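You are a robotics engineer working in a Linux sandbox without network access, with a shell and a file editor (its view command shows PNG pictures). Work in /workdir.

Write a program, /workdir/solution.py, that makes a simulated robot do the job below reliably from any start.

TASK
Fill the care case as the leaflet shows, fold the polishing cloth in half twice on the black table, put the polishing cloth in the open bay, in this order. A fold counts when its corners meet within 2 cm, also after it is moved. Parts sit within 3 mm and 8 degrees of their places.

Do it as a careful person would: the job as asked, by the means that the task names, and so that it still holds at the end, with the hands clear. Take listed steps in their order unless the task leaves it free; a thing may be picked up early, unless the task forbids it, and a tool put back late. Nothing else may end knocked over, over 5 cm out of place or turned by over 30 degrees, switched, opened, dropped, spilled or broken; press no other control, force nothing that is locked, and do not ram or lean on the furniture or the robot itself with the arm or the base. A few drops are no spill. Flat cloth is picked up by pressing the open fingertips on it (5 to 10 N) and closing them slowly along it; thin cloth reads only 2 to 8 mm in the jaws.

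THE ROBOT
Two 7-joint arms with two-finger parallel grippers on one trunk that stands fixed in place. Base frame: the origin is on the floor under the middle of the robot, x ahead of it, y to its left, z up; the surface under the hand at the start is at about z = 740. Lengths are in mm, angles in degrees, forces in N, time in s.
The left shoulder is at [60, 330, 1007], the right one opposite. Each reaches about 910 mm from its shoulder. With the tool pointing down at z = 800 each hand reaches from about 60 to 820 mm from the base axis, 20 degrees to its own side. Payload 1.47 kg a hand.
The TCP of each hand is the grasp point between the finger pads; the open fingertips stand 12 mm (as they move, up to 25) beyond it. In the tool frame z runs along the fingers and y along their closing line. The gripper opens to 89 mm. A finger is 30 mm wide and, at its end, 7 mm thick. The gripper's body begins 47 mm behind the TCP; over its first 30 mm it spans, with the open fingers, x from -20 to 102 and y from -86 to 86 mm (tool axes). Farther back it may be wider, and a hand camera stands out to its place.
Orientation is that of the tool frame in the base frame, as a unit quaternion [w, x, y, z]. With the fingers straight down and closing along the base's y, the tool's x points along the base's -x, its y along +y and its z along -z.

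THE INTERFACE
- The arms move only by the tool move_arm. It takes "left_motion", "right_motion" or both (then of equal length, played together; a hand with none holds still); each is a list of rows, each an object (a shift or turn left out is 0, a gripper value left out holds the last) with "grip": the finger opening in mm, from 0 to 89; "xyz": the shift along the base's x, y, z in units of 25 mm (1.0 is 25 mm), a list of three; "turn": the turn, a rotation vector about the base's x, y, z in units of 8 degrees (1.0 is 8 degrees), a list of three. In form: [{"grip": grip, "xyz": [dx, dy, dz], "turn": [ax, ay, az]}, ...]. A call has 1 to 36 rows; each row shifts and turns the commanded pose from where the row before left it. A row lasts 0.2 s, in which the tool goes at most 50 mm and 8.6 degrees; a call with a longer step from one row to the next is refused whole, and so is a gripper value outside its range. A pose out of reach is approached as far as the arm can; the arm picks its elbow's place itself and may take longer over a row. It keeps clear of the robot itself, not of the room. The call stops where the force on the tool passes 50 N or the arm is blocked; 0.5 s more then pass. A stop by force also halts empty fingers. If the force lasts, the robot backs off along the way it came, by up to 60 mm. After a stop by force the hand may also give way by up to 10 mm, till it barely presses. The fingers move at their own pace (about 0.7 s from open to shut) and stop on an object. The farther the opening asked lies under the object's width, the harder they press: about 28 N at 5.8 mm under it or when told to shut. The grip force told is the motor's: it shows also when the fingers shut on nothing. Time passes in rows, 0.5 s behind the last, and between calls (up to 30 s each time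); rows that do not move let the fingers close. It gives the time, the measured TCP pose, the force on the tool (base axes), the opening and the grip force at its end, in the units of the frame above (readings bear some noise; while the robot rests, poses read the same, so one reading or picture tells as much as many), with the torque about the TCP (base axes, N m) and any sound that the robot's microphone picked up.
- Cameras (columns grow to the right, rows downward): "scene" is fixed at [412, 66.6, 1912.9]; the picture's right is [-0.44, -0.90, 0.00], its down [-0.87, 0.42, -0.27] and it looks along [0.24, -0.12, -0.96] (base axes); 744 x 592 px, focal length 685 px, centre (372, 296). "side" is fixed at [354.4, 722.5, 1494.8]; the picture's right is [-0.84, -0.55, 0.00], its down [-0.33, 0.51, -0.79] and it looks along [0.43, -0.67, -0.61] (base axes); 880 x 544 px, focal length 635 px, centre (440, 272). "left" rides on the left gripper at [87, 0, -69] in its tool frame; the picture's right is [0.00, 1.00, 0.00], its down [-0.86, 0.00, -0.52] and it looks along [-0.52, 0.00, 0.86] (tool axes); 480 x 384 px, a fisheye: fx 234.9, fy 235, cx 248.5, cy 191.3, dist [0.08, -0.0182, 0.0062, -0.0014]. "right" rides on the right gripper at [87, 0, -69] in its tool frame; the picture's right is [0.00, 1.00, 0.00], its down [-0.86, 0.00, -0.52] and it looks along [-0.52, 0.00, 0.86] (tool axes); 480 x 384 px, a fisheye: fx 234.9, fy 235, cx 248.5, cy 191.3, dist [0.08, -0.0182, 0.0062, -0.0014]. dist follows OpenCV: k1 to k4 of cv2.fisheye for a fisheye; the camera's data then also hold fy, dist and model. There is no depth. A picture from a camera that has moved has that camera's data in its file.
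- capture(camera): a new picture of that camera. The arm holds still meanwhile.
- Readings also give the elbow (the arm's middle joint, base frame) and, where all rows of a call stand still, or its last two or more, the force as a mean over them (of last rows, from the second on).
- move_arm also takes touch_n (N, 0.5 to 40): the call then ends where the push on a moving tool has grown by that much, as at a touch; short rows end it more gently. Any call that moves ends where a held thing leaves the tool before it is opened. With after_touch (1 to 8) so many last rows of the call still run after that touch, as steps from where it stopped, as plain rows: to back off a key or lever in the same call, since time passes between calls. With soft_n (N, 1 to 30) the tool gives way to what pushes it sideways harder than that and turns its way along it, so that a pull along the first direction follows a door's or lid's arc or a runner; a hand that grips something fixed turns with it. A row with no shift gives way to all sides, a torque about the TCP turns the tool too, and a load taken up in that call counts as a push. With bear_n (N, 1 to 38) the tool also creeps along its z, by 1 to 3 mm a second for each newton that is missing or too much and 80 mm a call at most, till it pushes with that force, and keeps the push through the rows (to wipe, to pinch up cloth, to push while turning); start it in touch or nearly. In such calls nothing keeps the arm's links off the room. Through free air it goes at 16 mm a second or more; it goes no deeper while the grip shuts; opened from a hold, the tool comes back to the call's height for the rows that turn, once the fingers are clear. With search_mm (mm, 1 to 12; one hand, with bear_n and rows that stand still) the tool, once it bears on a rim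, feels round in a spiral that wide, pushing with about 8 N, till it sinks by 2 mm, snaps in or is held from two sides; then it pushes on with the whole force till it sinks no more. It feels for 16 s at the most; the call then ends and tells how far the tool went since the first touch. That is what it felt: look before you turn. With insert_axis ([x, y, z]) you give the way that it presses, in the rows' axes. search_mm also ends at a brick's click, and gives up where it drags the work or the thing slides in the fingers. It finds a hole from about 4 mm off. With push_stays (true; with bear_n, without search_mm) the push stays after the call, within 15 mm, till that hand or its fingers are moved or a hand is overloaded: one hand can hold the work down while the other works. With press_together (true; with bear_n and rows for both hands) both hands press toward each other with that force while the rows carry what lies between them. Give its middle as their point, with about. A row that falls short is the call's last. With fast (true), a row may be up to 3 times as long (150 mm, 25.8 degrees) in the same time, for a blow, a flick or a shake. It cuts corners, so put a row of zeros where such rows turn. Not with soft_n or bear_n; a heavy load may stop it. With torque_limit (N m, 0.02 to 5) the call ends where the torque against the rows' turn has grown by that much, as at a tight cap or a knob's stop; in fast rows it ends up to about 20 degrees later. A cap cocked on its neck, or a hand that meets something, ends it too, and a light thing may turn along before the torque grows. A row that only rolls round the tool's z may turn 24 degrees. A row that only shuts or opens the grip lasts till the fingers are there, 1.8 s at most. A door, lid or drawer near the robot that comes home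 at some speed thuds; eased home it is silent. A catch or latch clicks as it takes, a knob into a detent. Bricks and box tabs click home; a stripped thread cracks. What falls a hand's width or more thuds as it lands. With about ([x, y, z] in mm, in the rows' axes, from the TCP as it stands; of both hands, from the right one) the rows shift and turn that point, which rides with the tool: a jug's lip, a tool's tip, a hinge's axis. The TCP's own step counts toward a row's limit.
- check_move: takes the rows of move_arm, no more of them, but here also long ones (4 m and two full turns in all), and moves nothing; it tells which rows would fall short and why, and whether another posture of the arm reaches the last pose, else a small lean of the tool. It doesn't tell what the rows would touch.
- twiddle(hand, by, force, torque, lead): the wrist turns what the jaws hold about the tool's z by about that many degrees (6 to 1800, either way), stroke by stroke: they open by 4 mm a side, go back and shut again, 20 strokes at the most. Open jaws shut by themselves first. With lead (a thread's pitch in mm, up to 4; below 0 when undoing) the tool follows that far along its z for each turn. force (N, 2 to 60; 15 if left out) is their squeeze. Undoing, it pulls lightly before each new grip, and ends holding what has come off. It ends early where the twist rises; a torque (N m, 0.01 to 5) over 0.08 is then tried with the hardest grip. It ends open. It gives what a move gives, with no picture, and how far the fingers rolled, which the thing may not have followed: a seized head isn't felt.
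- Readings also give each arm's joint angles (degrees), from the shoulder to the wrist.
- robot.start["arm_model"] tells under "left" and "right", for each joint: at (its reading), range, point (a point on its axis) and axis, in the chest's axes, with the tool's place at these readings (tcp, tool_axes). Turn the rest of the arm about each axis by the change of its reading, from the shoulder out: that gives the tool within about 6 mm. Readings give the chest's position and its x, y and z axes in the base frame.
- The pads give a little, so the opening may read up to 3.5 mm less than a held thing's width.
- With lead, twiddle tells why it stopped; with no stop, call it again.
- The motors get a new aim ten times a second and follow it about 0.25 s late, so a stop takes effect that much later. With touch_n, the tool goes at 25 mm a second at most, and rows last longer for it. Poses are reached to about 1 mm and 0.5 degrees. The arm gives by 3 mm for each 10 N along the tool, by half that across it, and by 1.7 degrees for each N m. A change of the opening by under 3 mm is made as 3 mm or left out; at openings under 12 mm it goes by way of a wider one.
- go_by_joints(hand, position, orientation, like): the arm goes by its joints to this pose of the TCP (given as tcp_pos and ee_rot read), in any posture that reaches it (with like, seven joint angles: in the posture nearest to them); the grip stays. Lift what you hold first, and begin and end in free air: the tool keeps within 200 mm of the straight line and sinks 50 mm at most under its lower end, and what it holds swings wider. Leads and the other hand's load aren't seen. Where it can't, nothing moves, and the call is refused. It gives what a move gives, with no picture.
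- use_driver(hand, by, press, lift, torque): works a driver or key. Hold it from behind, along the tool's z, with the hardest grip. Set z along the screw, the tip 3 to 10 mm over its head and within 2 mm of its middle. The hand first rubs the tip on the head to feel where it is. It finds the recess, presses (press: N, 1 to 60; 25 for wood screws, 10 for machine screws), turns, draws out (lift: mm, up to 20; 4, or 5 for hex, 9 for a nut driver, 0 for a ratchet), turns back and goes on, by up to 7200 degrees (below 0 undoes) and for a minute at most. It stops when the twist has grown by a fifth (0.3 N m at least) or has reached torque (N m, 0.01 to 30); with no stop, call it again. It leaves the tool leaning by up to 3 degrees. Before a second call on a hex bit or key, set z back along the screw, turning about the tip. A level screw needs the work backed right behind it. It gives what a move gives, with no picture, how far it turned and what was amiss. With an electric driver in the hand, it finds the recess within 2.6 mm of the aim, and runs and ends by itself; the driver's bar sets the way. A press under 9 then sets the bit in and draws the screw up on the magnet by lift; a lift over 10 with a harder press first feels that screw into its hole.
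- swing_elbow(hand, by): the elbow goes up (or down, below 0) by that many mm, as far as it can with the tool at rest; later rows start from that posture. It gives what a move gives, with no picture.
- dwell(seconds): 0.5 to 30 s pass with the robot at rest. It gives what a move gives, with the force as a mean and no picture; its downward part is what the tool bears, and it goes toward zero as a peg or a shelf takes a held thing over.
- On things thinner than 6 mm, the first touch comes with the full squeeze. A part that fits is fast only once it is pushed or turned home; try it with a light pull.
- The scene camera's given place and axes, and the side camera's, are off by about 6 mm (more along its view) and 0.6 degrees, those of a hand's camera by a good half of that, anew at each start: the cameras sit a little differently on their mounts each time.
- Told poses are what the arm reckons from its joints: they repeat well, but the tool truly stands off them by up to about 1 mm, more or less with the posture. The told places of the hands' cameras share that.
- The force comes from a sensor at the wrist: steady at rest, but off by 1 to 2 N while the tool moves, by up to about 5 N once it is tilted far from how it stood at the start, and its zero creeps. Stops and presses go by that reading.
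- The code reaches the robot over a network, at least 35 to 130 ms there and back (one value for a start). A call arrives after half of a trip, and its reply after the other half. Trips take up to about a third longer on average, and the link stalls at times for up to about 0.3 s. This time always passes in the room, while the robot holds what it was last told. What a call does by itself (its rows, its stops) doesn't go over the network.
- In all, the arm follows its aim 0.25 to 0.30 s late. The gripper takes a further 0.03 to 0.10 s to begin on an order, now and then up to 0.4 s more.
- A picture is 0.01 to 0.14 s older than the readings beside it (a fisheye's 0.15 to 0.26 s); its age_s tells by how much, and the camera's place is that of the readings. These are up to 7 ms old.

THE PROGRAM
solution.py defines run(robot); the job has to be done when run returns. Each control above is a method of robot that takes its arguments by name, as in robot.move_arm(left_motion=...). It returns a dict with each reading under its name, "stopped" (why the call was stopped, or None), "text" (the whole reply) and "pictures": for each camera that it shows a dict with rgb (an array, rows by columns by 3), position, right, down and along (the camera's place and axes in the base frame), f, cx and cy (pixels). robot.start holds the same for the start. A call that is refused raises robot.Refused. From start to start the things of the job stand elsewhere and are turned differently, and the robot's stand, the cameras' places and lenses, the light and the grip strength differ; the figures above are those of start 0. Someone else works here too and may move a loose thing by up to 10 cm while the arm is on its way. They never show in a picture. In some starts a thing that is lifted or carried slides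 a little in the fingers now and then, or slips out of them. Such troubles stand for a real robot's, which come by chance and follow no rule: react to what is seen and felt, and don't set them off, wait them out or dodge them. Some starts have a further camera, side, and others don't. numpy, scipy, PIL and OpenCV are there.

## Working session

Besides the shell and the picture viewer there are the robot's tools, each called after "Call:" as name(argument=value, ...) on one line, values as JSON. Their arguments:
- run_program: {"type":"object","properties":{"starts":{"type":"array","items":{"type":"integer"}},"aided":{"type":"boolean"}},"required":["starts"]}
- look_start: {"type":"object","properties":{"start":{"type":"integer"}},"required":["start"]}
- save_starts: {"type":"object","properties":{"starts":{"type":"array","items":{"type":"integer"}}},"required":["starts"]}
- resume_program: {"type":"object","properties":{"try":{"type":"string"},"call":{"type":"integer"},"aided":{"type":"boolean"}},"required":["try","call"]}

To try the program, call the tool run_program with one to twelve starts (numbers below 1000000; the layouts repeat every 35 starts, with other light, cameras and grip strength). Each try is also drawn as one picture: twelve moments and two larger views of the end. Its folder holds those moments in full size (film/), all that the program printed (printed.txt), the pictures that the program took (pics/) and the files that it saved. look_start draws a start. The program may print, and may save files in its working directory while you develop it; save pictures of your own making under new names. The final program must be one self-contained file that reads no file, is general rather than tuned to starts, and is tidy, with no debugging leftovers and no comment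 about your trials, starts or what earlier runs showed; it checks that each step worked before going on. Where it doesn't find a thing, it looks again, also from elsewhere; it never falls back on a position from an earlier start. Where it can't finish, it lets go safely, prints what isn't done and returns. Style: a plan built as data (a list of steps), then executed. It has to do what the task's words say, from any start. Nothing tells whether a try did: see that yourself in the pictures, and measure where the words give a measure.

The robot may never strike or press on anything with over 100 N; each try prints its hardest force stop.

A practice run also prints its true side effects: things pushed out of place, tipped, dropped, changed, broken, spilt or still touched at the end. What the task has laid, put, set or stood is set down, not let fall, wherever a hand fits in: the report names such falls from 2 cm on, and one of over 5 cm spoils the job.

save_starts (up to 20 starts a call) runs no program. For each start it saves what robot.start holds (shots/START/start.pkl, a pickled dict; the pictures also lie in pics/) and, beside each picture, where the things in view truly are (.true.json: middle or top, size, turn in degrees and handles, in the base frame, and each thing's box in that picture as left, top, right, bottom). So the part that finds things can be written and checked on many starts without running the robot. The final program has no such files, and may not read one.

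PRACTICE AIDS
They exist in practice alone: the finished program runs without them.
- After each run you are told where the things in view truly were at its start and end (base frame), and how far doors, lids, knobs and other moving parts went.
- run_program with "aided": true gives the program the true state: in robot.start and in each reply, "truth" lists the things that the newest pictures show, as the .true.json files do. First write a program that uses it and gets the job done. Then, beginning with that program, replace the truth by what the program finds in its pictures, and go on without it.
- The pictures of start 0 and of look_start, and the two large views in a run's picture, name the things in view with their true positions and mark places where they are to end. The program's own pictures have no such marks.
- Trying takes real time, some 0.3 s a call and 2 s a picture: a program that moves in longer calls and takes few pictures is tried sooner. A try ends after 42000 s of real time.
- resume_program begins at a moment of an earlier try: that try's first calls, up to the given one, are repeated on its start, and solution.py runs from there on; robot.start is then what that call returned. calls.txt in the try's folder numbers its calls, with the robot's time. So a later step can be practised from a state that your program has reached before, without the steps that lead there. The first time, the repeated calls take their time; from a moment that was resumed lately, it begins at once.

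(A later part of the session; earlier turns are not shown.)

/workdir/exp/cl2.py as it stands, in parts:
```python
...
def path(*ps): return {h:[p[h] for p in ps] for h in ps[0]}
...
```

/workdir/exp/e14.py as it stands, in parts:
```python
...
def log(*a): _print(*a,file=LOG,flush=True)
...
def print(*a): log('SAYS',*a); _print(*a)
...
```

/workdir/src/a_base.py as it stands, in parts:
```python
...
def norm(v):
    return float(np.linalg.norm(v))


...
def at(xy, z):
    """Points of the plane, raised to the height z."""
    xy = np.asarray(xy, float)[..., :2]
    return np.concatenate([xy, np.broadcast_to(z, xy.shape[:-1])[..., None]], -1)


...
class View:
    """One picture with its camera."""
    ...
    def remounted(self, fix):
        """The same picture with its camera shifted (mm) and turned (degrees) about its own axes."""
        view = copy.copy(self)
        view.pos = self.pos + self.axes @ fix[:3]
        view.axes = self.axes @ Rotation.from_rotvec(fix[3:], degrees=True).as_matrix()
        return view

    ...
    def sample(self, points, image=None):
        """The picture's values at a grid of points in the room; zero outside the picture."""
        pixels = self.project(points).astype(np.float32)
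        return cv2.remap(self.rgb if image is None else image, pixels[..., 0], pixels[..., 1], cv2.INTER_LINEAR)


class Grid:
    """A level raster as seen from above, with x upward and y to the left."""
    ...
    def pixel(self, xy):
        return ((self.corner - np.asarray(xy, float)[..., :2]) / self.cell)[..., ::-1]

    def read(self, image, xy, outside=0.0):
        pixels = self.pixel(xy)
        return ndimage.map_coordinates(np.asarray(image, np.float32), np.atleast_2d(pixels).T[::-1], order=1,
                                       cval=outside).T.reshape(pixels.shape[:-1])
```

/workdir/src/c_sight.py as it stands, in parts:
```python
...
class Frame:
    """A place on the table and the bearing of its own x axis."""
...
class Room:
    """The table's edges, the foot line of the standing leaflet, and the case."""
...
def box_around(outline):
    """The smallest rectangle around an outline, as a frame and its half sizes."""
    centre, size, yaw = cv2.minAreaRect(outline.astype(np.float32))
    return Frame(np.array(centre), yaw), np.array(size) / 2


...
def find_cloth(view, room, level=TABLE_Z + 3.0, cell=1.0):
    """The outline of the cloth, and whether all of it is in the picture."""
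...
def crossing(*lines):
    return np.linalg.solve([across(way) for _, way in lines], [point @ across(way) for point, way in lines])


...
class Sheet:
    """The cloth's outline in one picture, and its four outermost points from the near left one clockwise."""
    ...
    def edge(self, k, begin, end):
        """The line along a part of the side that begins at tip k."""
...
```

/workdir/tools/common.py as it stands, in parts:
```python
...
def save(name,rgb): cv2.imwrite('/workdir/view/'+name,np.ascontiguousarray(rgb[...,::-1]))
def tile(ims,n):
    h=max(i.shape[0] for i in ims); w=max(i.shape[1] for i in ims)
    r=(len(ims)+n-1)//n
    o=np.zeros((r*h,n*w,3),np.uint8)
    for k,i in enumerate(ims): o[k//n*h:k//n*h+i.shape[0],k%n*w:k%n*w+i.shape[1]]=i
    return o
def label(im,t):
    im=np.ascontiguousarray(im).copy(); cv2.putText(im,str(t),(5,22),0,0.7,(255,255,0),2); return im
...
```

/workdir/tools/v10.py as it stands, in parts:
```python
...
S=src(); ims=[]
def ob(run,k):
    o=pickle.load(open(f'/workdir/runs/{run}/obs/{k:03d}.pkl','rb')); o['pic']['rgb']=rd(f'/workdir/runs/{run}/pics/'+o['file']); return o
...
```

```bash
cd /workdir; sed -n 290,418p src/f_cloth.py
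```

```text
        """A corner that was just held may be bunched, and one that felt thick is none of the cloth's own."""
        return (corner.score + 0.1) * min((trust for xy, trust in self.doubtful if norm(corner.xy - xy) < 65.0), default=1.0)

    def kinship(self, first, second, way):
        """How likely two corners share a hem that runs clockwise (way 1) or counterclockwise from the first."""
        distance, girth = norm(first.xy - second.xy), len(self.sheet.ring)
        around = way * (first.along - second.along) % girth
        if distance < 100.0 or around > 0.55 * girth:
            return 0.0
        if distance > CLOTH.max() + 12.0 or around > CLOTH.max() + 30.0:
            return 0.15
        if np.take(self.sheet.bends, first.along - way * np.arange(around), mode="wrap").min() < -28.0:
            return 0.35
        if around < distance + 15.0:
            return np.interp(distance, CLOTH.min() - [35.0, 15.0], [0.5, 1.5])
        return 1.0

    def pairs(self):
        """Places for the left and the right hand, each pair with the way to lay the cloth and with its promise."""
        corners = sorted(self.sheet.corners(), key=self.worth, reverse=True)[:6]
        for (first, second), way in itertools.product(itertools.permutations(corners, 2), (1, -1)):
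            yield self.worth(first) * self.worth(second) * self.kinship(first, second, way), first, second, way
        for corner, way in itertools.product(corners, (1, -1)):
            for point in self.sheet.hem_points(corner, way) if corner.score > 0.3 else ():
                value = 0.8 * self.worth(corner) * self.worth(point)
                yield value, point, corner, way
                yield value, corner, point, -way

    def hanging_poses(self, holds, spacing):
        x, y = self.middle
        return {h: self.body.reaching(h, [x - 90.0 * hold.way, y + SIDE[h] * spacing / 2, HANG_Z + 10.0], hold.yaw)
                for h, hold in holds.items()}

    def arranged(self, holds, slack):
        """The least awkward grasp with these holds in which the hands keep clear of each other, and its cost."""
        body = self.body
        poses = {h: hold.pose for h, hold in holds.items()}
        spacing = float(np.clip(norm(poses["left"].tip() - poses["right"].tip()) + 0.4 * slack, 125.0, 240.0))
        ends = self.hanging_poses(holds, spacing)
        asides = [(0.0, {})] + sorted(
            ((0.1 + shift / 250.0, {h: Pose.by_tip(poses[h].tip() + [0.0, SIDE[h] * shift, 35.0], poses[h].yaw, [0.0, -SIDE[h] * 34.0])})
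             for h in HANDS for shift in (0.0, 30.0, 60.0)), key=lambda aside: aside[0])
        for cost, aside in asides:
            starts = {**poses, **aside}
            if (all(body.spans(h, pose) and self.bench.clearance(pose, 5.0) > 5.0 for h, pose in aside.items())
                    and all(body.apart({h: starts[h].toward(ends[h], share) for h in HANDS}, CORNER_GAP * (share == 0.0))
                            for share in np.linspace(0.0, 1.0, 5))):
                return cost, Grasp(holds, spacing, aside)
        return 1.0, None

    def choose_grasp(self):
        """The most promising grasp. When nothing was gained twice, a flap lies along a side: then take a side's ends."""
        best, chosen = 0.0, None
        for value, first, second, way in sorted(self.pairs(), key=lambda pair: -pair[0]):
            leftward = unit(first.xy - second.xy)[1]
            if self.idle_rounds % 3 == 2 and leftward > 0.7:
                value *= 0.3
            if value <= best or leftward < -0.6:
                continue
            slack = way * (first.along - second.along) % len(self.sheet.ring) - norm(first.xy - second.xy)
            for pair in itertools.product(self.corner_holds("left", first, way), self.corner_holds("right", second, way)):
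                promise = value * np.prod([0.95 - 0.5 * hold.cost + 0.05 * way for hold in pair])
                cost, grasp = self.arranged(dict(zip(HANDS, pair)), slack) if promise > best else (1.0, None)
                if promise * (1.0 - cost) > best:
                    best, chosen = promise * (1.0 - cost), grasp
        return chosen

    def hang(self, grasp):
        """Hang the cloth taut between the hands and return their spacing."""
        body = self.body
        poses = self.hanging_poses(grasp.holds, grasp.spacing)
        body.move({h: [body.lifted(h, body.aim[h], 70.0), poses[h]] for h in HANDS})
        body.move(self.hanging_poses(grasp.holds, CLOTH.max()), speed=25.0, touch_n=2.0)
        if not all(self.holds(h) for h in HANDS):
            raise Trouble("a corner left the fingers")
        return norm(body.aim["left"].tip() - body.aim["right"].tip()) - 4.0

    def lay(self, holds, spacing):
        """Lay the hanging cloth by drawing it along the table; a last step back lays the held hem outward."""
        x, y = self.middle
        way = holds["left"].way
        yaws = {h: holds[h].yaw for h in HANDS}
        begin, end = x - 90.0 * way, x + 85.0 if way > 0 else self.bench.room.near + 90.0
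        start = next((s for s in begin - way * np.arange(135.0 if way > 0 else 95.0, 0.0, -5.0) if all(self.body.spans(
            h, self.body.reaching(h, [s, y + SIDE[h] * spacing / 2, HANG_Z], yaws[h])) for h in HANDS)), begin)
        slope = [(begin, HANG_Z + 10.0), (start, HANG_Z), (start + way * 25.0, 995.0), (end - way * 70.0, 822.0), (end, TABLE_Z + 44.0)]
        self.carry_both([(s, z, spacing) for s, z in slope], y, yaws, 200.0)
        self.carry_both([(end - way * 38.0, TABLE_Z + 9.0, spacing)], y, yaws, 80.0)
        self.set_down(HANDS, np.array([way, 0.0]))
        self.patience, self.least_slack, self.pull_way = PATIENCE, np.inf, way

    def set_down(self, hands, way):
        """Spread the pinched ridges under light pressure, then draw the cloth on a little, which takes the slack out."""
        body = self.body
        self.doubtful = [(body.aim[h].tip()[:2] + 50.0 * way, 0.6 if body.gap(h) < ONE_LAYER else 0.2) for h in hands]
        body.move({h: body.lifted(h, body.aim[h], TABLE_Z + 6.0 - body.aim[h].tip()[2]) for h in hands}, speed=80.0)
        closings = {h: heading(body.aim[h].yaw + 90.0) for h in hands}
        spread = {h: body.aim[h].shifted(at(c * (c @ way) * CORNER_GAP / 2, 0.0)) for h, c in closings.items()}
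        drawn = {h: p.shifted(at(34.0 * way + [0.0, SIDE[h] * 5.0], 0.0)) for h, p in spread.items()}
        stages = [poses for poses in (spread, drawn) if all(body.spans(h, p, -4.0) for h, p in poses.items())]
        self.rub(0.0, [(CORNER_GAP, poses) for poses in stages or [{h: body.aim[h] for h in hands}]], 4.0)
        body.rise(hands, TABLE_Z + 80.0)
        self.expect(self.middle)

    def pulls(self):
        """Corners for the left and the right hand, with how to draw each: along the short diagonal, or a hem outward."""
        tips, lacks, shear = self.sheet.whole_tips, self.sheet.lacks, self.sheet.shear
        if lacks.max() < 9.0 and abs(shear) > 5.0:
            ends = [1, 3] if shear > 0.0 else [0, 2]
            yield ends, [(abs(shear) / 4 + 2.5) * unit(tips[k] - self.sheet.centre) for k in ends]
        for way in (self.pull_way, -self.pull_way):
            ends, backs, hem = ([1, 2], [0, 3], 1) if way > 0 else ([0, 3], [1, 2], 3)
            self.pull_way = -way
            for most in (50.0, 30.0, 15.0):
                yield ends, [np.clip(lacks[side] + 10.0, 10.0, most) * unit(tips[end] - tips[back])
                             + np.clip(lacks[hem] / 2 + 5.0, 5.0, 20.0) * unit(tips[end] - tips[other])
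                             for side, end, back, other in zip((0, 2), ends, backs, ends[::-1])]

    def smooth(self):
        """Press on two corners and draw them outward, which takes the slack out."""
        body, sheet = self.body, self.sheet
        self.patience, self.least_slack = self.patience - 1, min(self.least_slack, sheet.slack)
        for ends, shifts in self.pulls():
            goals = [at(tip + 20.0 * unit(sheet.centre - tip) + shift, CLOTH_Z + 25.0) for tip, shift in zip(sheet.tips[ends], shifts)]
            for yaw in (60.0, 100.0, 10.0):
                pulled = {h: body.reaching(h, goal, SIDE[h] * yaw).raised(-25.0) for h, goal in zip(HANDS, goals)}
                if (self.bench.room.inside(sheet.tips[ends] + shifts).min() > 6.0
                        and min(self.bench.clearance(pose, 0.0) for pose in pulled.values()) > 3.0):
                    self.bench.approach({h: pulled[h].shifted(-at(shift, 0.0)) for h, shift in zip(HANDS, shifts)}, 0.0)
```

```bash
cd /workdir/tools; cat v9.py v10.py v11.py; cat ../src/c_sight2.py
```

```text
from common import *
import sys,re
S=src(); ims=[]
for a in sys.argv[1:]:
    run,*w=a.split(':'); w=int(w[0]) if w else 0
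    L=open(f'/workdir/runs/{run}/log.txt').read().split('\n'); ks=[]; on=False
    for l in L:
        if l.startswith('DID fold the cloth again'): on=True; ks=[]
        m=re.match(r'  pic (\d+) right survey',l)
        if on and m: ks.append(int(m[1]))
    o=pickle.load(open(f'/workdir/runs/{run}/obs/{ks[w]:03d}.pkl','rb')); o['pic']['rgb']=rd(f'/workdir/runs/{run}/pics/'+o['file'])
    v=S.View(o['pic']).remounted(o['mount'])
    c=v.on_level(v.centre+[0,-60],746)
    g=S.Grid(c,125.,0.5); im=v.sample(S.at(g.xy,746)); im=((im/255.)**.8*255).astype(np.uint8)
    T={t['name']:t for t in o['truth']}.get('polishing cloth')
    if T:
        for i,p in enumerate(T['own_corners']):
            u=g.pixel(v.on_level(v.project(p),746)).astype(int); cv2.circle(im,tuple(u.tolist()),3,(0,255,255),1); cv2.putText(im,str(int(p[2]-740)),tuple((u+5).tolist()),0,.4,(0,255,255))
    ims.append(label(im,a))
save('a.png',tile(ims,3))
from common import *
import sys
S=src(); ims=[]
def ob(run,k):
    o=pickle.load(open(f'/workdir/runs/{run}/obs/{k:03d}.pkl','rb')); o['pic']['rgb']=rd(f'/workdir/runs/{run}/pics/'+o['file']); return o
if __name__=='__main__':
  for a in sys.argv[1:]:
    run,ks=a.split(':')
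    for k in ks.split(','):
        o=ob(run,int(k)); ims.append(label(((o['pic']['rgb']/255.)**.8*255).astype(np.uint8),f'{run[-3:]}:{k} {o["cam"]} {o["tag"]}'))
  save('a.png',tile(ims,3))
from v10 import *
import re
ims=[]
for a in sys.argv[1:]:
    run,n=a.split(':')
    L=open(f'/workdir/runs/{run}/log.txt').read().split('\n'); ks=[]
    for i,l in enumerate(L):
        m=re.match(r'SEEN (\d) .* pic (\d+)',l)
        if m: ks.append((int(m[2]),int(m[1])))
    for k,lay in ks[-int(n):]:
        o=ob(run,k); v=S.View(o['pic']).remounted(o['mount']); r=o['room']
        room=S.Room(r['near'],-715,775,None,S.Frame(*r['case']))
        z=746 if k!=ks[-1][0] else 754
        out,_=S.find_cloth(v,room,z); c=S.box_around(out)[0].xy
        h=190. if lay<4 else 125.
        g=S.Grid(c,h,h/240); im=v.sample(S.at(g.xy,z)); im=((im/255.)**.8*255).astype(np.uint8)
        ims.append(label(im,f'{run[-3:]}:{k}'))
save('a.png',tile(ims,3))


# ---------------------------------------------------------------- seeing the parts

@dataclass(frozen=True)
class Paint:
    """Tones are logarithms against the table's: of brightness, of red over green and of green over blue."""
    sideways: tuple
    upward: tuple
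    spread: tuple

    def density(self, tones, facing_up):
        """How likely these tones are on a face that looks up (1), sideways (0), into the shade (less) or any way (None)."""
        low, high = np.array(self.sideways), np.array(self.upward)
        middle = low + (high - low) * (0.5 if facing_up is None else facing_up)
        spread = np.hypot(self.spread, (high - low) * (0.4 if facing_up is None else 0.0)).astype(np.float32)
        off = (tones - middle.astype(np.float32)) / spread
        return (1.0 + (off * off).sum(-1) / 6.0) ** -4.5 / (14.0 * spread.prod())


WHITE = Paint((0.55, 0.04, 0.11), (1.33, -0.01, 0.03), (0.28, 0.04, 0.06))
STEEL = Paint((0.25, 0.01, 0.05), (0.95, 0.0, 0.03), (0.4, 0.035, 0.06))
BLACK = Paint((-1.05, 0.08, 0.16), (0.0, 0.0, 0.0), (0.3, 0.08, 0.1))
BLUE = Paint((-0.35, -0.4, -0.5), (0.12, -0.41, -0.54), (0.3, 0.12, 0.12))
BROWN = Paint((-0.95, 0.5, 0.4), (-0.58, 0.49, 0.44), (0.33, 0.14, 0.15))
BRASS = Paint((-0.73, 0.33, 0.85), (0.89, 0.18, 0.71), (0.3, 0.1, 0.27))
LIME = Paint((0.7, -0.09, 1.1), (1.3, -0.11, 0.95), (0.2, 0.04, 0.3))
AMBER = Paint((0.2, 0.2, 1.15), (0.9, 0.17, 1.3), (0.3, 0.06, 0.4))
GREEN = Paint((0.0, -0.72, 0.56), (0.85, -0.52, 0.34), (0.3, 0.17, 0.13))
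LEAST_LIKENESS, SURE_LIKENESS = 0.4, 0.55


@dataclass(frozen=True)
class Placement:
    """Where a part's middle is and how it is turned; its own z points to its top."""
    pos: np.ndarray
    rot: Rotation

    @property
    def up(self):
        return self.rot.apply([0.0, 0.0, 1.0])

    @property
    def tilt(self):
        return float(np.degrees(np.arccos(np.clip(self.up[2], -1.0, 1.0))))

    def to_room(self, local):
        return self.pos + local @ self.rot.as_matrix().T

    def nudged(self, by):
        return Placement(self.pos + by[:3], Rotation.from_rotvec(by[3:], degrees=True) * self.rot)


@dataclass(frozen=True)
class Part:
    """A part as a stack of painted bands (from and to a height, from and to a half width), with its pocket."""
    name: str
    pocket: tuple
    bands: tuple
    grip_height: float
    long: float = 0.0
    most_pitch: float = 30.0

    @property
    def height(self):
        return max(band[1] for band in self.bands)

    @property
    def paints(self):
        return {band[4] for band in self.bands} - {BLACK}

    @cached_property
    def half(self):
        radius = max(band[2] for band in self.bands)
        return np.array([self.long or radius, radius])

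    def ring(self, height, radius, count=24):
        ways = heading(np.arange(count) * 360.0 / count).T
        if self.long:
            ways = ways / np.abs(ways).max(1, keepdims=True)
        return at(ways * (self.half + radius - self.half[1]), height - self.height / 2)

    @cached_property
    def hulls(self):
        return np.array([np.concatenate([self.ring(z0, r0), self.ring(z1, r1)]) for z0, z1, r0, r1, _ in self.bands])

    @cached_property
    def skin(self):
        return np.concatenate([self.ring(z0 + share * (z1 - z0), r0 + share * (r1 - r0), 32) for z0, z1, r0, r1, _ in self.bands
                               for share in np.linspace(0.0, 1.0, 2 + int((z1 - z0) / 10.0))])

    def resting(self, xy, level, yaw=0.0, tilt=0.0):
        """The part on a level support: upright, on its side or upside down."""
        rot = Rotation.from_euler("xz", [tilt, yaw], degrees=True)
        return Placement(at(xy, level - rot.apply(self.skin)[:, 2].min()), rot)

    def seated(self, case):
        return self.resting(case.to_room(self.pocket), FLOOR_Z, case.yaw)


# In the order of the leaflet, each with its pocket's place in the case.
PARTS = [
    Part("wash bottle", (-70.0, 130.0), ((0, 22, 17, 17, BLUE), (22, 65, 17, 17, WHITE), (65, 68, 17, 17, BLUE),
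                                         (68, 78, 17, 11, BLUE), (78, 97.9, 11, 11, WHITE),
                                         (97.9, 98, 11, 11, WHITE)), 44.0),
    Part("drops vial", (-79.8, 66.2), ((0, 14, 11, 11, BROWN), (14, 38, 11, 11, WHITE), (38, 42, 11, 11, BROWN),
                                       (42, 48, 11, 8, BROWN), (48, 59.9, 9, 9, BLACK),
                                       (59.9, 60, 9, 9, BLACK)), 26.0),
    Part("bubble level", (0.0, 130.0), ((0, 31.8, 21, 21, BRASS), (31.8, 31.9, 20.5, 20.5, BRASS),
                                        (31.9, 32, 17, 17, LIME)), 19.0),
    Part("singles adapter", (70.0, 130.0), ((0, 22, 19, 19, STEEL), (22, 27, 19, 11, STEEL), (27, 37.8, 11, 11, STEEL),
                                            (37.8, 37.9, 10.5, 10.5, STEEL), (37.9, 38, 3.5, 3.5, BLACK)), 28.0,
         most_pitch=16.0),
    Part("putty pot", (78.0, 66.2), ((0, 6, 14, 14, WHITE), (6, 24, 14, 14, AMBER), (24, 39.9, 14, 14, WHITE),
                                     (39.9, 40, 14, 14, WHITE)), 27.0),
    Part("groove brush", (0.0, 66.2), ((0, 10, 12, 12, BLACK), (10, 37.9, 13, 13, GREEN),
                                       (37.9, 38, 12, 12, GREEN)), 26.0, long=40.0)]


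class Sight:
    """A picture in tones."""

    def __init__(self, view):
        self.view = view
        self.colours = cv2.GaussianBlur(tinted(view), (0, 0), 0.6) + 0.05
        red, green, blue = cv2.split(np.log(self.colours))
        self.tones = cv2.merge([green, red - green, green - blue])


def commonness(tones, sample):
    """How common each of these tones is among those of a sample."""
    steps = np.array([0.14, 0.045, 0.07], np.float32)
    cells, some = (np.clip(t / steps + [20.0, 24.0, 14.0], 0.0, 39.0) for t in (tones, sample))
    counts = np.bincount(np.round(some).astype(int) @ [1600, 40, 1], minlength=40 ** 3).reshape(40, 40, 40)
    counts = ndimage.gaussian_filter(counts.astype(np.float32), 0.8, truncate=3.0)
    return ndimage.map_coordinates(counts, np.moveaxis(cells, -1, 0), order=1) / max(len(sample), 1) / steps.prod() + 0.1


def against_table(tones, sample):
    """Tones and a sample of their surroundings, both measured from the table's tone in that sample."""
    table = sample[(np.abs(sample - [0.0, 0.0, 0.02]) < [0.8, 0.12, 0.16]).all(-1)]
    base = np.median(table, 0) if len(table) > 0.1 * len(sample) + 10 else np.zeros(3, np.float32)
    return tones - base, sample - base


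def evidence(part, upright, tones, sample):
    """For each band of a part and each tone: how much that tone speaks for the band and against the surroundings.

    A lying part has a face in deep shade, where green still stands out; black tells little then, as shadow looks the same.
    """
    tones, sample = against_table(tones, sample)
    usual, layers = commonness(tones, sample), []
    for z0, z1, r0, r1, paint in part.bands:
        facings = [float(r0 > r1 or z1 - z0 < 1.0)] if upright else [None, -0.7] if paint is GREEN else [None]
        ratio = np.max([paint.density(tones, facing) for facing in facings], 0) / usual
        least, most = (0.2, 20.0) if paint is not BLACK else (0.7, 20.0 if upright else 1.5)
        layers.append(np.log(least + np.minimum(ratio, most)))
    return np.array(layers, np.float32)


class Window:
    """The piece of a picture about a part, enlarged to so many mm to the pixel."""

    def __init__(self, sight, part, placement, play, cell):
        self.part, self.view, self.cell = part, sight.view, cell
        self.zoom = norm(placement.pos - self.view.pos) / self.view.focal[0] / cell
        radius = np.hypot(part.half[0], part.height / 2)
        self.side = side = int(2.0 * (radius + play + 6.0) / cell)
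        middle = self.view.project(placement.pos)
        self.corner = middle - side / 2 / self.zoom
        pixels = (self.corner + np.stack(np.indices((side, side))[::-1], -1) / self.zoom).astype(np.float32)
        ring = middle + heading(np.arange(0.0, 360.0, 3.0)).T * np.linspace(
            radius + 4.0, radius + 34.0, 12)[:, None, None] / cell / self.zoom
        tones, around, colours = (cv2.remap(image, where.astype(np.float32), None, cv2.INTER_LINEAR).reshape(-1, 3)
                                  for image, where in ((sight.tones, pixels), (sight.tones, ring), (sight.colours, pixels)))
        self.shown = self.view.open_at(pixels).ravel()
        self.shades = np.sqrt(colours)
        self.evidence = evidence(part, placement.tilt < 20.0, tones, around[self.view.open_at(ring).ravel()]) * self.shown

    def draw(self, placement):
        """For each pixel the number of the band that covers it, from 1 on."""
        part = self.part
        pixels = (self.view.project(placement.to_room(part.hulls)) - self.corner) * self.zoom
        eye = (self.view.pos - placement.pos) @ placement.up + part.height / 2
        drawn = np.zeros((self.side, self.side), np.uint8)
        for i in np.argsort([-max(band[0] - eye, eye - band[1]) for band in part.bands]):
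            cv2.fillConvexPoly(drawn, cv2.convexHull((pixels[i] * 16).astype(np.int32)), int(i) + 1, shift=4)
        return drawn

    def weigh(self, placement):
        """For each pixel that the part covers, its band and its evidence."""
        drawn = self.draw(placement).ravel()
        covered = np.flatnonzero(drawn)
        return drawn[covered] - 1, self.evidence[drawn[covered] - 1, covered]

    def score(self, placement):
        """The evidence for the part at this placement, over all of its area."""
        return float(self.weigh(placement)[1].sum()) * self.cell ** 2

    def slide(self, placement):
        """The best score that a level shift within the window gives, and the shifted placement."""
        drawn = self.draw(placement)
        left, top, width, height = cv2.boundingRect(drawn)
        shape = drawn[top:top + height, left:left + width]
        scores = sum(cv2.matchTemplate(layer.reshape(drawn.shape), (shape == i + 1).astype(np.float32), cv2.TM_CCORR)
                     for i, layer in enumerate(self.evidence))
        _, best, _, corner = cv2.minMaxLoc(scores)
        pixel = self.view.project(placement.pos) + np.subtract(corner, [left, top]) / self.zoom
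        return best * self.cell ** 2, replace(placement, pos=self.view.on_level(pixel, placement.pos[2]))

    def likeness(self, placement):
        """From 0 to 1: how much of each paint that can stand out does so."""
        bands, values = self.weigh(placement)
        patches = [values[np.array([band[4] is paint for band in self.part.bands])[bands]] for paint in self.part.paints]
        weights = np.array([len(patch) for patch in patches]) ** 0.5
        shares = [np.clip(patch / 2.0, 0.0, 1.0).sum() / max(len(patch), 1) for patch in patches]
        return float(np.exp(np.log(np.maximum(shares, 0.02)) @ weights / weights.sum())) if weights.any() else 0.0

    def contrast(self, placement):
        """How much of the picture's variation the part's bands and a halo around them account for."""
        drawn = self.draw(placement)
        covered = np.flatnonzero(cv2.dilate(drawn, disc(4.0 / self.cell)))
        bands, shades = drawn.ravel()[covered], self.shades[covered]
        sizes = np.maximum(np.bincount(bands), 1)
        within = (shades ** 2).sum() - sum((np.bincount(bands, shade) ** 2 / sizes).sum() for shade in shades.T)
        return -within / max(len(covered), 1)


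@dataclass(frozen=True)
class Find:
    score: float
    likeness: float
    placement: Placement


def climb(score, placement, freedoms, steps):
    """Shift and turn a placement along these freedoms, in ever smaller steps, while its score rises."""
    best = score(placement)
    for step in steps:
        for _ in range(6):
            before = best
            for nudge in np.diag([1.0, 1.0, 1.0, 1.5, 1.5, 1.5])[list(freedoms)] * step:
                for tried in (placement.nudged(nudge), placement.nudged(-nudge)):
                    value = score(tried)
                    if value > best:
                        best, placement = value, tried
                        break
            if best == before:
                break
    return best, placement


def level_freedoms(part, placement):
    return (0, 1, 5) if part.long or 20.0 < placement.tilt < 160.0 else (0, 1)


def settle(sight, part, guess):
    """Fit a part near a guess, at the height and tilt of that guess."""
    window = Window(sight, part, guess, 4.0, 1.3)
    score, placement = climb(window.score, guess, level_freedoms(part, guess), (3.0, 1.2))
    return Find(score, window.likeness(placement), placement)


def sharpen(sight, part, placement):
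    """Fit the edges of a part that has been found to within a millimetre or two."""
    window = Window(sight, part, placement, 3.0, 0.4)
    return climb(window.contrast, placement, level_freedoms(part, placement), (0.8, 0.4, 0.2))[1]


def likely_spots(sight, room, part, tilt, grid):
    """The places of a grid at which a picture shows the part's paints, the likeliest first."""
    middles = at(grid.xy, part.resting([0.0, 0.0], TABLE_Z, 0.0, tilt).pos[2])
    tones, shown = sight.view.sample(middles, sight.tones), sight.view.shows(middles)
    hints = np.maximum(evidence(part, tilt == 0.0, tones, tones[shown]), 0.0) * shown
    spread = (part.half.sum() + part.height / 4) / 4.0 / grid.cell
    layers = [hints[[band[4] is paint for band in part.bands]].max(0) for paint in part.paints]
    hints = sum(np.sqrt(np.maximum(cv2.GaussianBlur(layer, (0, 0), spread) - cv2.GaussianBlur(layer, (0, 0), 2.5 * spread), 0.0))
                for layer in layers)
    hints *= 0.2 + cv2.GaussianBlur((np.abs(tones) < [0.8, 0.12, 0.16]).all(-1).astype(np.float32), (0, 0), 30.0 / grid.cell)
    peaks = (hints == ndimage.maximum_filter(hints, 7)) & (hints > 0.05) & shown & (room.inside(grid.xy) > 0.0)
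    spots = middles[peaks][np.argsort(-hints[peaks])]
    return spots[room.off_leaflet(np.linspace(spots, sight.view.pos, 60)).min(0, initial=99.0) > 0.0][:10, :2]


def find_near(sight, room, part, tilt, xy, play=14.0):
    """The best fit of a part that rests about this place at this tilt."""
    yaws = range(0, 360, 20) if tilt == 90.0 else range(0, 180, 15) if part.long else [0.0]
    guesses = [part.resting(xy, room.support(xy, part), yaw, tilt) for yaw in yaws]
    window = Window(sight, part, guesses[0], play + part.long / 2, 1.8)
    return settle(sight, part, max(map(window.slide, guesses), key=lambda slid: slid[0])[1])


def end_for_end(sight, part, placement):
    """The best fit of a lying part with its top the other way."""
    turned = placement.nudged(np.array([0.0, 0.0, 0.0, 0.0, 0.0, 180.0]))
    return Window(sight, part, turned, 20.0, 1.8).slide(turned)[1]


def shows_felt(sight, part, placement):
    """Whether the dark strip along the upper face of a lying brush ends in a sharp edge, as no shadow does."""
    placement = settle(sight, part, placement).placement
    upper = (part.half[1] - 1.0) * np.sign(placement.rot.apply([0.0, 1.0, 0.0])[2])
    places = np.array([[[x, upper, z] for x in np.linspace(-28.0, 28.0, 15)] for z in np.arange(-5.0, 7.0) - part.height / 2])
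    brightness = np.median(sight.view.sample(placement.to_room(places), sight.tones)[..., 0], 1)
    return np.abs(brightness[3:] - brightness[:-3]).max() > 0.18


def credit(sights, part, find):
    """A fit's score, with a bonus for standing upright and a cut for a lying brush whose felt does not show."""
    if part.long and abs(find.placement.tilt - 90.0) < 1.0:
        return find.score * (1.0 if all(shows_felt(sight, part, find.placement) for sight in sights) else 0.7)
    return find.score * (1.05 if find.placement.tilt < 1.0 else 1.0)


def spot_parts(sight, room, tilts, known, grid):
    """Each part that a picture shows on a grid, at one of its tilts; of two that claim one spot, the likelier gets it."""
    claims = [(Find(np.inf, 1.0, placement), part) for part, placement in known.items()]
    claims += [(find_near(sight, room, part, tilt, xy), part) for part, own in tilts.items() for tilt in own
               for xy in likely_spots(sight, room, part, tilt, grid)]
    found, taken = {}, []
    for find, part in sorted(claims, key=lambda claim: -claim[0].score * claim[0].likeness):
        shape = cv2.convexHull(sight.view.project(find.placement.to_room(part.skin)).astype(np.float32))
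        free = all(cv2.intersectConvexConvex(shape, other)[0] < 0.4 * min(area(shape), area(other)) for other in taken)
        if find.likeness > LEAST_LIKENESS and part not in found and free:
            found[part] = find
            taken.append(shape)
    return {part: find for part, find in found.items() if part not in known}


def cross_bearings(sights, part, placements):
    """Where a part stands that has been fitted in several pictures; each tells its bearing better than its distance."""
    fits = [sharpen(sight, part, placement) for sight, placement in zip(sights, placements)]
    sideways = [across(unit((fit.pos - sight.view.pos)[:2])) for sight, fit in zip(sights, fits)]
    weights = [np.outer(way, way) + 0.04 * np.eye(2) for way in sideways]
    xy = np.linalg.solve(sum(weights), sum(weight @ fit.pos[:2] for weight, fit in zip(weights, fits)))
    return replace(fits[-1], pos=at(xy, fits[-1].pos[2]))


def fit_level(sights, part, guess):
    """Fit a part in several pictures, at the height and tilt of a guess."""
    windows = [Window(sight, part, guess, 8.0, 1.0) for sight in sights]
    score, placement = climb(lambda tried: np.mean([window.score(tried) for window in windows]), guess,
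                             level_freedoms(part, guess), (3.0, 1.2, 0.5))
    return Find(score, np.mean([window.likeness(placement) for window in windows]), placement)


def triangulate(sights, part, guesses):
    """Fit a part whose height and tilt are not known in several pictures; the shading of its faces tells how it is turned."""
    ray = np.append(unit(sights[0].view.pos - guesses[0].pos), np.zeros(3))
    middle = Placement(guesses[0].pos, Rotation.from_euler("x", 90.0, degrees=True))
    windows = [Window(sight, part, middle.nudged(20.0 * ray), 45.0, 1.2) for sight in sights]

    def score(tried):
        return np.mean([window.score(tried) for window in windows])

    def merit(tried):
        return score(tried) / (1e-3 - np.mean([window.contrast(tried) for window in windows])) ** 0.3

    starts = [climb(score, max((guess.nudged(rise * ray) for rise in range(-24, 72, 4)), key=score), range(3), (3.0, 1.5))[1]
              for guess in guesses]
    centre = max(starts, key=score).pos
    turned = [Placement(centre, Rotation.from_euler("xz", [tilt, yaw], degrees=True))
              for tilt in (20, 45, 70, 95, 130, 160) for yaw in range(0, 360, 30)]
    starts += sorted(turned, key=merit, reverse=True)[:7]
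    best = max((climb(merit, start, range(6), (4.0, 2.0, 1.0)) for start in starts), key=lambda fit: fit[0])[1]
    if not part.long:
        best = Placement(best.pos, Rotation.from_euler("xz", [best.tilt, bearing(best.up) + 90.0], degrees=True))
    level = max(guesses, key=merit)
    best = best if merit(best) > 1.08 * merit(level) else level
    return Find(score(best), np.mean([window.likeness(best) for window in windows]), best)
```

```bash
cd /workdir/tools; cat > v12.py <<'E'
from v10 import *
ims=[]
for a in sys.argv[1:]:
    run,ks=a.split(':')
    for k in map(int,ks.split(',')):
        o=ob(run,k); v=S.View(o['pic']).remounted(o['mount']); r=o['room']
        room=S.Room(r['near'],-715,775,None,S.Frame(*r['case']))
        z=744
        out,_=S.find_cloth(v,room,z); c=S.box_around(out)[0].xy
        h=float(os.environ.get('H',210))
        g=S.Grid(c,h,h/200); im=v.sample(S.at(g.xy,z)); im=((im/255.)**.8*255).astype(np.uint8)
        try:
            sh=S.Sheet(v,out)
            for p in sh.tips: cv2.circle(im,tuple(g.pixel(p).astype(int).tolist()),3,(0,255,255),1)
        except Exception as e: print(e)
        ims.append(label(im,f'{run[-3:]}:{k}'))
save('a.png',tile(ims,4))
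E
python v12.py 030_start235:116,117,119,128,133,137,139,147,149,150,156,157 2>&1 | tail -3 || true; ls ../runs/030_start235/obs | tail -45 | tr '\n' ' '; sed -n '/^class Sheet/,$p' ../src/c_sight.py
```

```text
113.pkl 114.pkl 115.pkl 116.pkl 117.pkl 118.pkl 119.pkl 120.pkl 121.pkl 122.pkl 123.pkl 124.pkl 125.pkl 126.pkl 127.pkl 128.pkl 129.pkl 130.pkl 131.pkl 132.pkl 133.pkl 134.pkl 135.pkl 136.pkl 137.pkl 138.pkl 139.pkl 140.pkl 141.pkl 142.pkl 143.pkl 144.pkl 145.pkl 146.pkl 147.pkl 148.pkl 149.pkl 150.pkl 151.pkl 152.pkl 153.pkl 154.pkl 155.pkl 156.pkl 157.pkl class Sheet:
    """The cloth's outline in one picture, and its four outermost points from the near left one clockwise."""

    def __init__(self, view, outline):
        self.view, self.outline, self.ring = view, outline, evenly(outline)
        box = box_around(outline)[0]
        self.frame = Frame(box.xy, wrap(box.yaw, 90.0))
        self.tips = outline[np.argmax(self.frame.to_local(outline) @ [[-1, 1, 1, -1], [1, 1, -1, -1]], 0)]
        self.sides = sides_of(self.tips)
        self.cover = area(outline) / CLOTH.prod()
        moments = cv2.moments(outline.astype(np.float32))
        self.centre = np.array([moments["m10"], moments["m01"]]) / moments["m00"]

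    def edge(self, k, begin, end):
        """The line along a part of the side that begins at tip k."""
        first, last = self.tips[k], self.tips[(k + 1) % 4]
        share = (self.ring - first) @ (last - first) / max(norm(last - first), 1.0) ** 2
        close = np.abs((self.ring - first) @ across(unit(last - first))) < 30.0
        points = self.ring[close & (share > begin) & (share < end)]
        if len(points) < 10:
            raise Trouble("the cloth has no straight sides")
        return fitted_line(points)

    @cached_property
    def vertices(self):
        """Where the lines along the four sides meet, which is more exact than the tips of a rectangle."""
        lines = [self.edge(k, 0.1, 0.9) for k in range(4)]
        return np.array([crossing(lines[k - 1], lines[k]) for k in range(4)])

    @cached_property
    def whole_tips(self):
        """The tips, with small dog-ears made up for."""
        try:
            sharp = np.array([crossing(self.edge(k - 1, 0.65, 0.93), self.edge(k, 0.07, 0.35)) for k in range(4)])
        except Trouble:
            return self.tips
        blunt = np.linalg.norm(sharp - self.tips, axis=1, keepdims=True)
        return np.where((blunt > 7.5) & (blunt < 17.0), self.tips + 0.75 * (sharp - self.tips), self.tips)

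    @property
    def has_dog_ear(self):
        """Whether a corner is turned in so far that it would not meet the others."""
        return np.linalg.norm(self.whole_tips - self.tips, axis=1).max() > 8.0

    @property
    def lacks(self):
        """What each side lacks of its length in the flat cloth."""
        return min((np.tile(size, 2) - sides_of(self.whole_tips) for size in (CLOTH, CLOTH[::-1])), key=norm)

    @property
    def shear(self):
        """By how much the diagonal from the near left corner is the longer one."""
        return np.subtract(*diagonals_of(self.whole_tips))

    @property
    def slack(self):
        return np.abs(self.lacks).sum() + abs(self.shear) / 2

    @cached_property
    def shade(self):
        return np.log(cv2.GaussianBlur(tinted(self.view)[..., :2].sum(-1), (0, 0), 0.7) + 0.1)

    @cached_property
    def bends(self):
        back, on = self.ring - np.roll(self.ring, 14, 0), np.roll(self.ring, -14, 0) - self.ring
        return np.degrees(np.arctan2(back[:, 0] * on[:, 1] - back[:, 1] * on[:, 0], (back * on).sum(1)))

    def evenness(self, tip, ways):
        """One where the wedge between two ways from a point is evenly lit, as a single flat layer is."""
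        steps = np.stack(np.meshgrid(*[np.arange(5.0, 50.0, 2.0)] * 2), -1)
        shades = self.view.sample(at(tip + steps @ ways, TABLE_Z + 3.0), self.shade)[steps.sum(-1) < 62.0]
        return np.exp(-max(np.subtract(*np.percentile(shades, [97, 3])) - 0.1, 0.0) / 0.35)

    def corners(self):
        """The outline's points; an own corner is square and sharp, has straight edges and lies in one even layer."""
        ring, corners = self.ring, []
        for i in np.flatnonzero((self.bends == ndimage.maximum_filter1d(self.bends, 25, mode="wrap")) & (self.bends > 30.0)):
            sides = [np.take(ring, i + way * np.arange(5, 90), 0, mode="wrap") for way in (-1, 1)]
            lines = [fitted_line(side[:26]) for side in sides]
            ways = np.array([way for _, way in lines])
            angle = np.degrees(np.arccos(np.clip(ways[0] @ ways[1], -1.0, 1.0)))
            if not 20.0 < angle < 150.0 or not self.view.shows(at(ring[i], TABLE_Z)):
                continue
            strays = [np.abs((side - p) @ across(way)) > 2.0 + 0.08 * np.arange(len(side)) for side, (p, way) in zip(sides, lines)]
            runs = np.minimum([5.0 + np.argmax(np.append(stray, True)) for stray in strays], 80.0)
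            tip = crossing(*lines)
            blunt = norm(tip - ring[i])
            score = (max(np.exp(-((angle - 90.0) / 25.0) ** 2), 0.35 * (angle < 90.0)) * np.prod(runs / 80.0) ** 0.6
                     * np.exp(-max(blunt - 3.5, 0.0) / 4.0) * self.evenness(tip, ways))
            corners.append(Corner(ring[i] + unit(tip - ring[i]) * min(blunt, 2.0), -unit(ways.sum(0)), score, i))
        return corners

    def hem_points(self, corner, way):
        """Places on the hem that runs counterclockwise (way 1) or clockwise from a corner, as if it ended there."""
        index = (corner.along + way * np.arange(int(CLOTH.min()))) % len(self.ring)
        run = np.argmax(np.append(np.abs(self.bends[index[24:]]) > 22.0, True)) + 30
        for length in range(min(run, len(index) - 1), 150, -25):
            tip, back = self.ring[index[length]], unit(self.ring[index[length - 40]] - self.ring[index[length - 5]])
            ways = np.array([back, -way * across(back)])
            yield Corner(tip, -unit(ways.sum(0)), self.evenness(tip, ways) * (length / 300.0) ** 1.5, index[length])
```

View /workdir/view/a.png

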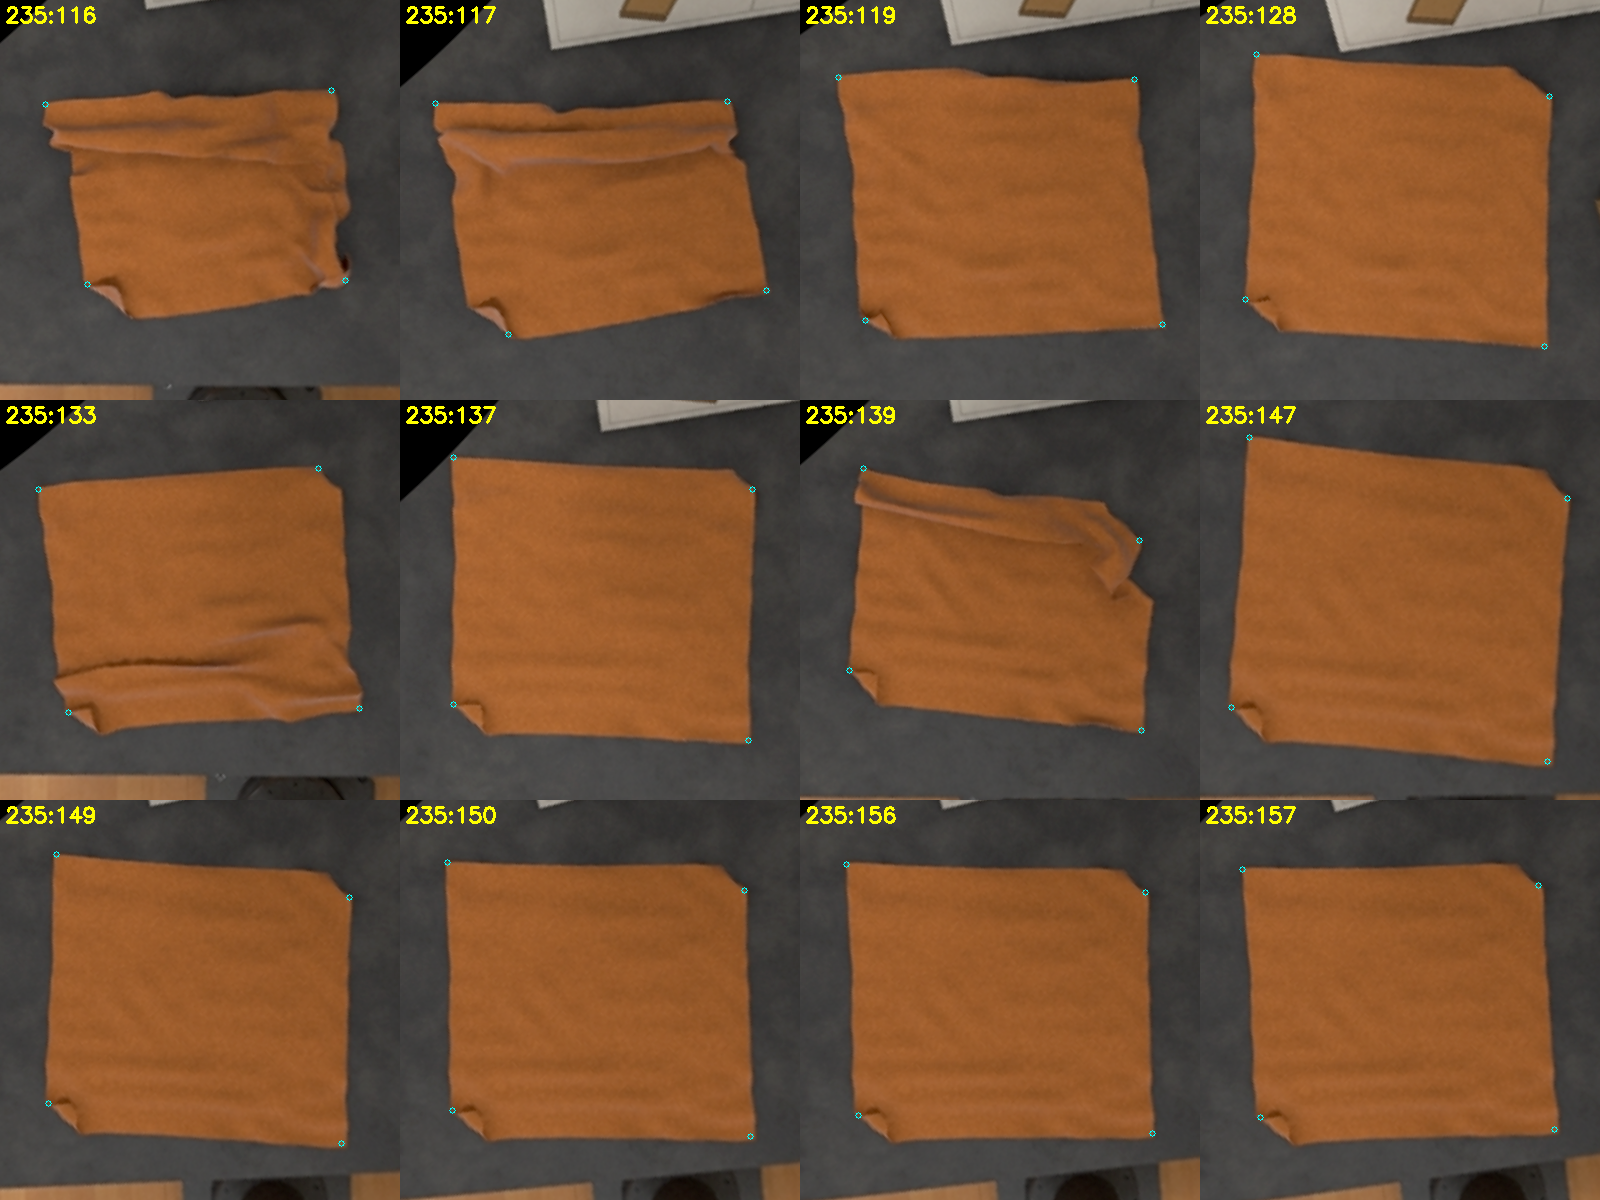

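```bash
cd /workdir/tools; cat > t_ears2.py <<'E'
from v10 import *
import re,glob
res={}
for d in sorted(glob.glob('/workdir/runs/0[23]*_start*')):
    run=os.path.basename(d)
    if int(run[:3]) not in (24,25,26,28,30) or not os.path.exists(d+'/log.txt'): continue
    L=open(d+'/log.txt').read().split('\n'); seq=[]; act=''
    for l in L:
        if l.startswith('HANG'): act='H'
        elif l.startswith('PULL'): act='p'
        elif l.startswith('FETCH'): act='F'
        elif l.startswith('DID fold the cloth t'): act='fold'
        m=re.match(r'SEEN 1 .* (\d\.\d+) pic (\d+)',l)
        if not m: continue
        k=int(m[2])
        if float(m[1])<.72: seq.append(act+'.'); continue
        try:
            o=ob(run,k); v=S.View(o['pic']).remounted(o['mount']); r=o['room']
            room=S.Room(r['near'],-715,775,None,S.Frame(*r['case']))
            out,_=S.find_cloth(v,room,743); sh=S.Sheet(v,out); res[run,k]=(act,out)
            sharp=np.array([S.crossing(sh.edge(j-1,.6,.85),sh.edge(j,.15,.4)) for j in range(4)])
            b=np.linalg.norm(sharp[:,None]-sh.ring,axis=-1).min(1)
            seq.append(f"{act}{k}["+' '.join(f'{j}:{x:.0f}' for j,x in enumerate(b) if x>7.5)+']')
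        except Exception as e: seq.append(act+'?')
    print(run,' '.join(seq),flush=True)
pickle.dump(res,open('/workdir/tools/ears.pkl','wb'))
E
timeout 500 python t_ears2.py | sed 's/[0-9]*\[\]//g'
```

```text
024_start140 
024_start143 
024_start145 
024_start147 
024_start149 
024_start150 
024_start152 
024_start157 
024_start158 
024_start164 
024_start167 
024_start169 
025_start169 
025_start170 
025_start172 
025_start173 
025_start174 
025_start177 
025_start178 
025_start181 
025_start183 
025_start186 
025_start190 
025_start195 
026_start205 . H. H. H. H. H55[2:18 3:26] p56[3:13] p57[3:14] p58[3:17] p59[3:15] p60[3:14] p61[3:14] p62[3:14] H63[2:10] p p
026_start206 . H51[0:11] p52[0:11] p p54[3:8] p55[3:8] p56[3:8] H57[1:13] p p p
026_start207 . H p p42[0:10] p p p fold. fold. fold. fold. fold. fold. fold. fold. fold. fold. fold. fold. fold.
026_start208 . H. H. H p43[1:10 3:9] p44[2:9] p p46[2:8] p p48[2:8] H49[2:15] p p p
026_start209 . . H p p p
026_start210 
026_start211 . H p p p
026_start212 . H p p45[0:16] p46[0:11] p47[0:11] p48[0:13] p p p p
026_start213 . H46[2:28] p p48[2:11] p p p p p
026_start214 . H p p p p p p p
026_start215 . H49[0:8] p p p p p H p56[1:8] p57[1:9] p
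026_start216 . H37[0:14] p38[0:9] p p p
028_start217 . H. H. H. H. H p66[3:8] p p p69[3:9] p H p p p p
028_start218 . H47[0:12] p48[0:17] p49[0:14] p50[0:12] H p p p p
028_start219 . H. H. H. H. H. H. H49[0:14] p50[0:14] p p p
028_start220 . H. H48[1:14 2:14] p49[1:18 2:13] p50[1:16] p51[1:15] p52[1:14] p54[1:12] p56[1:12] H57[1:10] p58[1:10] p59[1:11] p60[1:14] p
028_start221 . H. H. H41[3:10] p42[3:11] p43[1:14] p44[1:12] p45[1:13] p46[1:13] H47[1:10] p p
028_start222 
028_start223 . H p44[3:9] p45[0:9] p p p p
028_start224 . H37[0:11] p p39[3:18] p40[3:12] p
028_start225 . H. H48[0:57] p49[0:37 3:9] p50[0:10 3:9] p p p
028_start226 . H p p p
028_start227 . H. H. H. H. H51[0:9 2:21] p52[2:19] p53[2:14]
028_start248 . H p77[3:8] p p p
030_start228 . H. H. H? p56[0:22] p57[0:22] p58[0:24] p59[0:19] p60[0:17] H61[0:12 2:11] p62[0:11] p p p
030_start229 . H. H. H43[2:16] p p45[2:16] p46[2:19] p p H p p p p H. H. H. F. H. H. H62[1:18 3:8] p63[1:19] p64[1:20] p p66[1:17] p H p p
030_start230 . H42[0:8] p p p p p
030_start231 . . H43[3:12] p p p p p
030_start232 . H p p p p p
030_start233 . H p p p p p
030_start234 . H. H46[1:15 3:17] p47[1:13 3:15] p48[3:13] p49[3:10] p p
030_start235 . H. H. H. H. H. F. F. H. H. H. H. H. H. H117[0:32] p118[0:35 1:18] p119[0:20] p121[0:20 1:19] p122[0:22] p124[0:21 1:21] p125[0:23 2:25] p127[0:22 1:12 2:25] p128[0:23 2:24] p130[0:23 1:10 2:28] p131[0:23 2:25] p132[0:23 1:9 2:27] H133[0:24 2:22] p134[0:24 2:23] p135[0:23 2:18] p136[0:24 2:16] p138[0:24 2:17] H139[0:25] p141[0:23 2:13] p142[0:24 2:17] p144[0:25 2:22] p145[0:25 2:20] p147[0:27 2:22] p148[0:25 2:20] H149[0:26 2:21] p150[0:25 2:20] p151[0:25 2:21] p152[0:24 2:20] p153[0:25 2:20] p155[0:26 2:23] p156[0:26 2:21] p157[0:27 2:20]
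030_start236 . H p p p p p p
030_start237 
030_start238 . H. H42[3:17] p43[3:20] p p p p
030_start283 . . H. H64[3:18] p65[0:9] p p p
```

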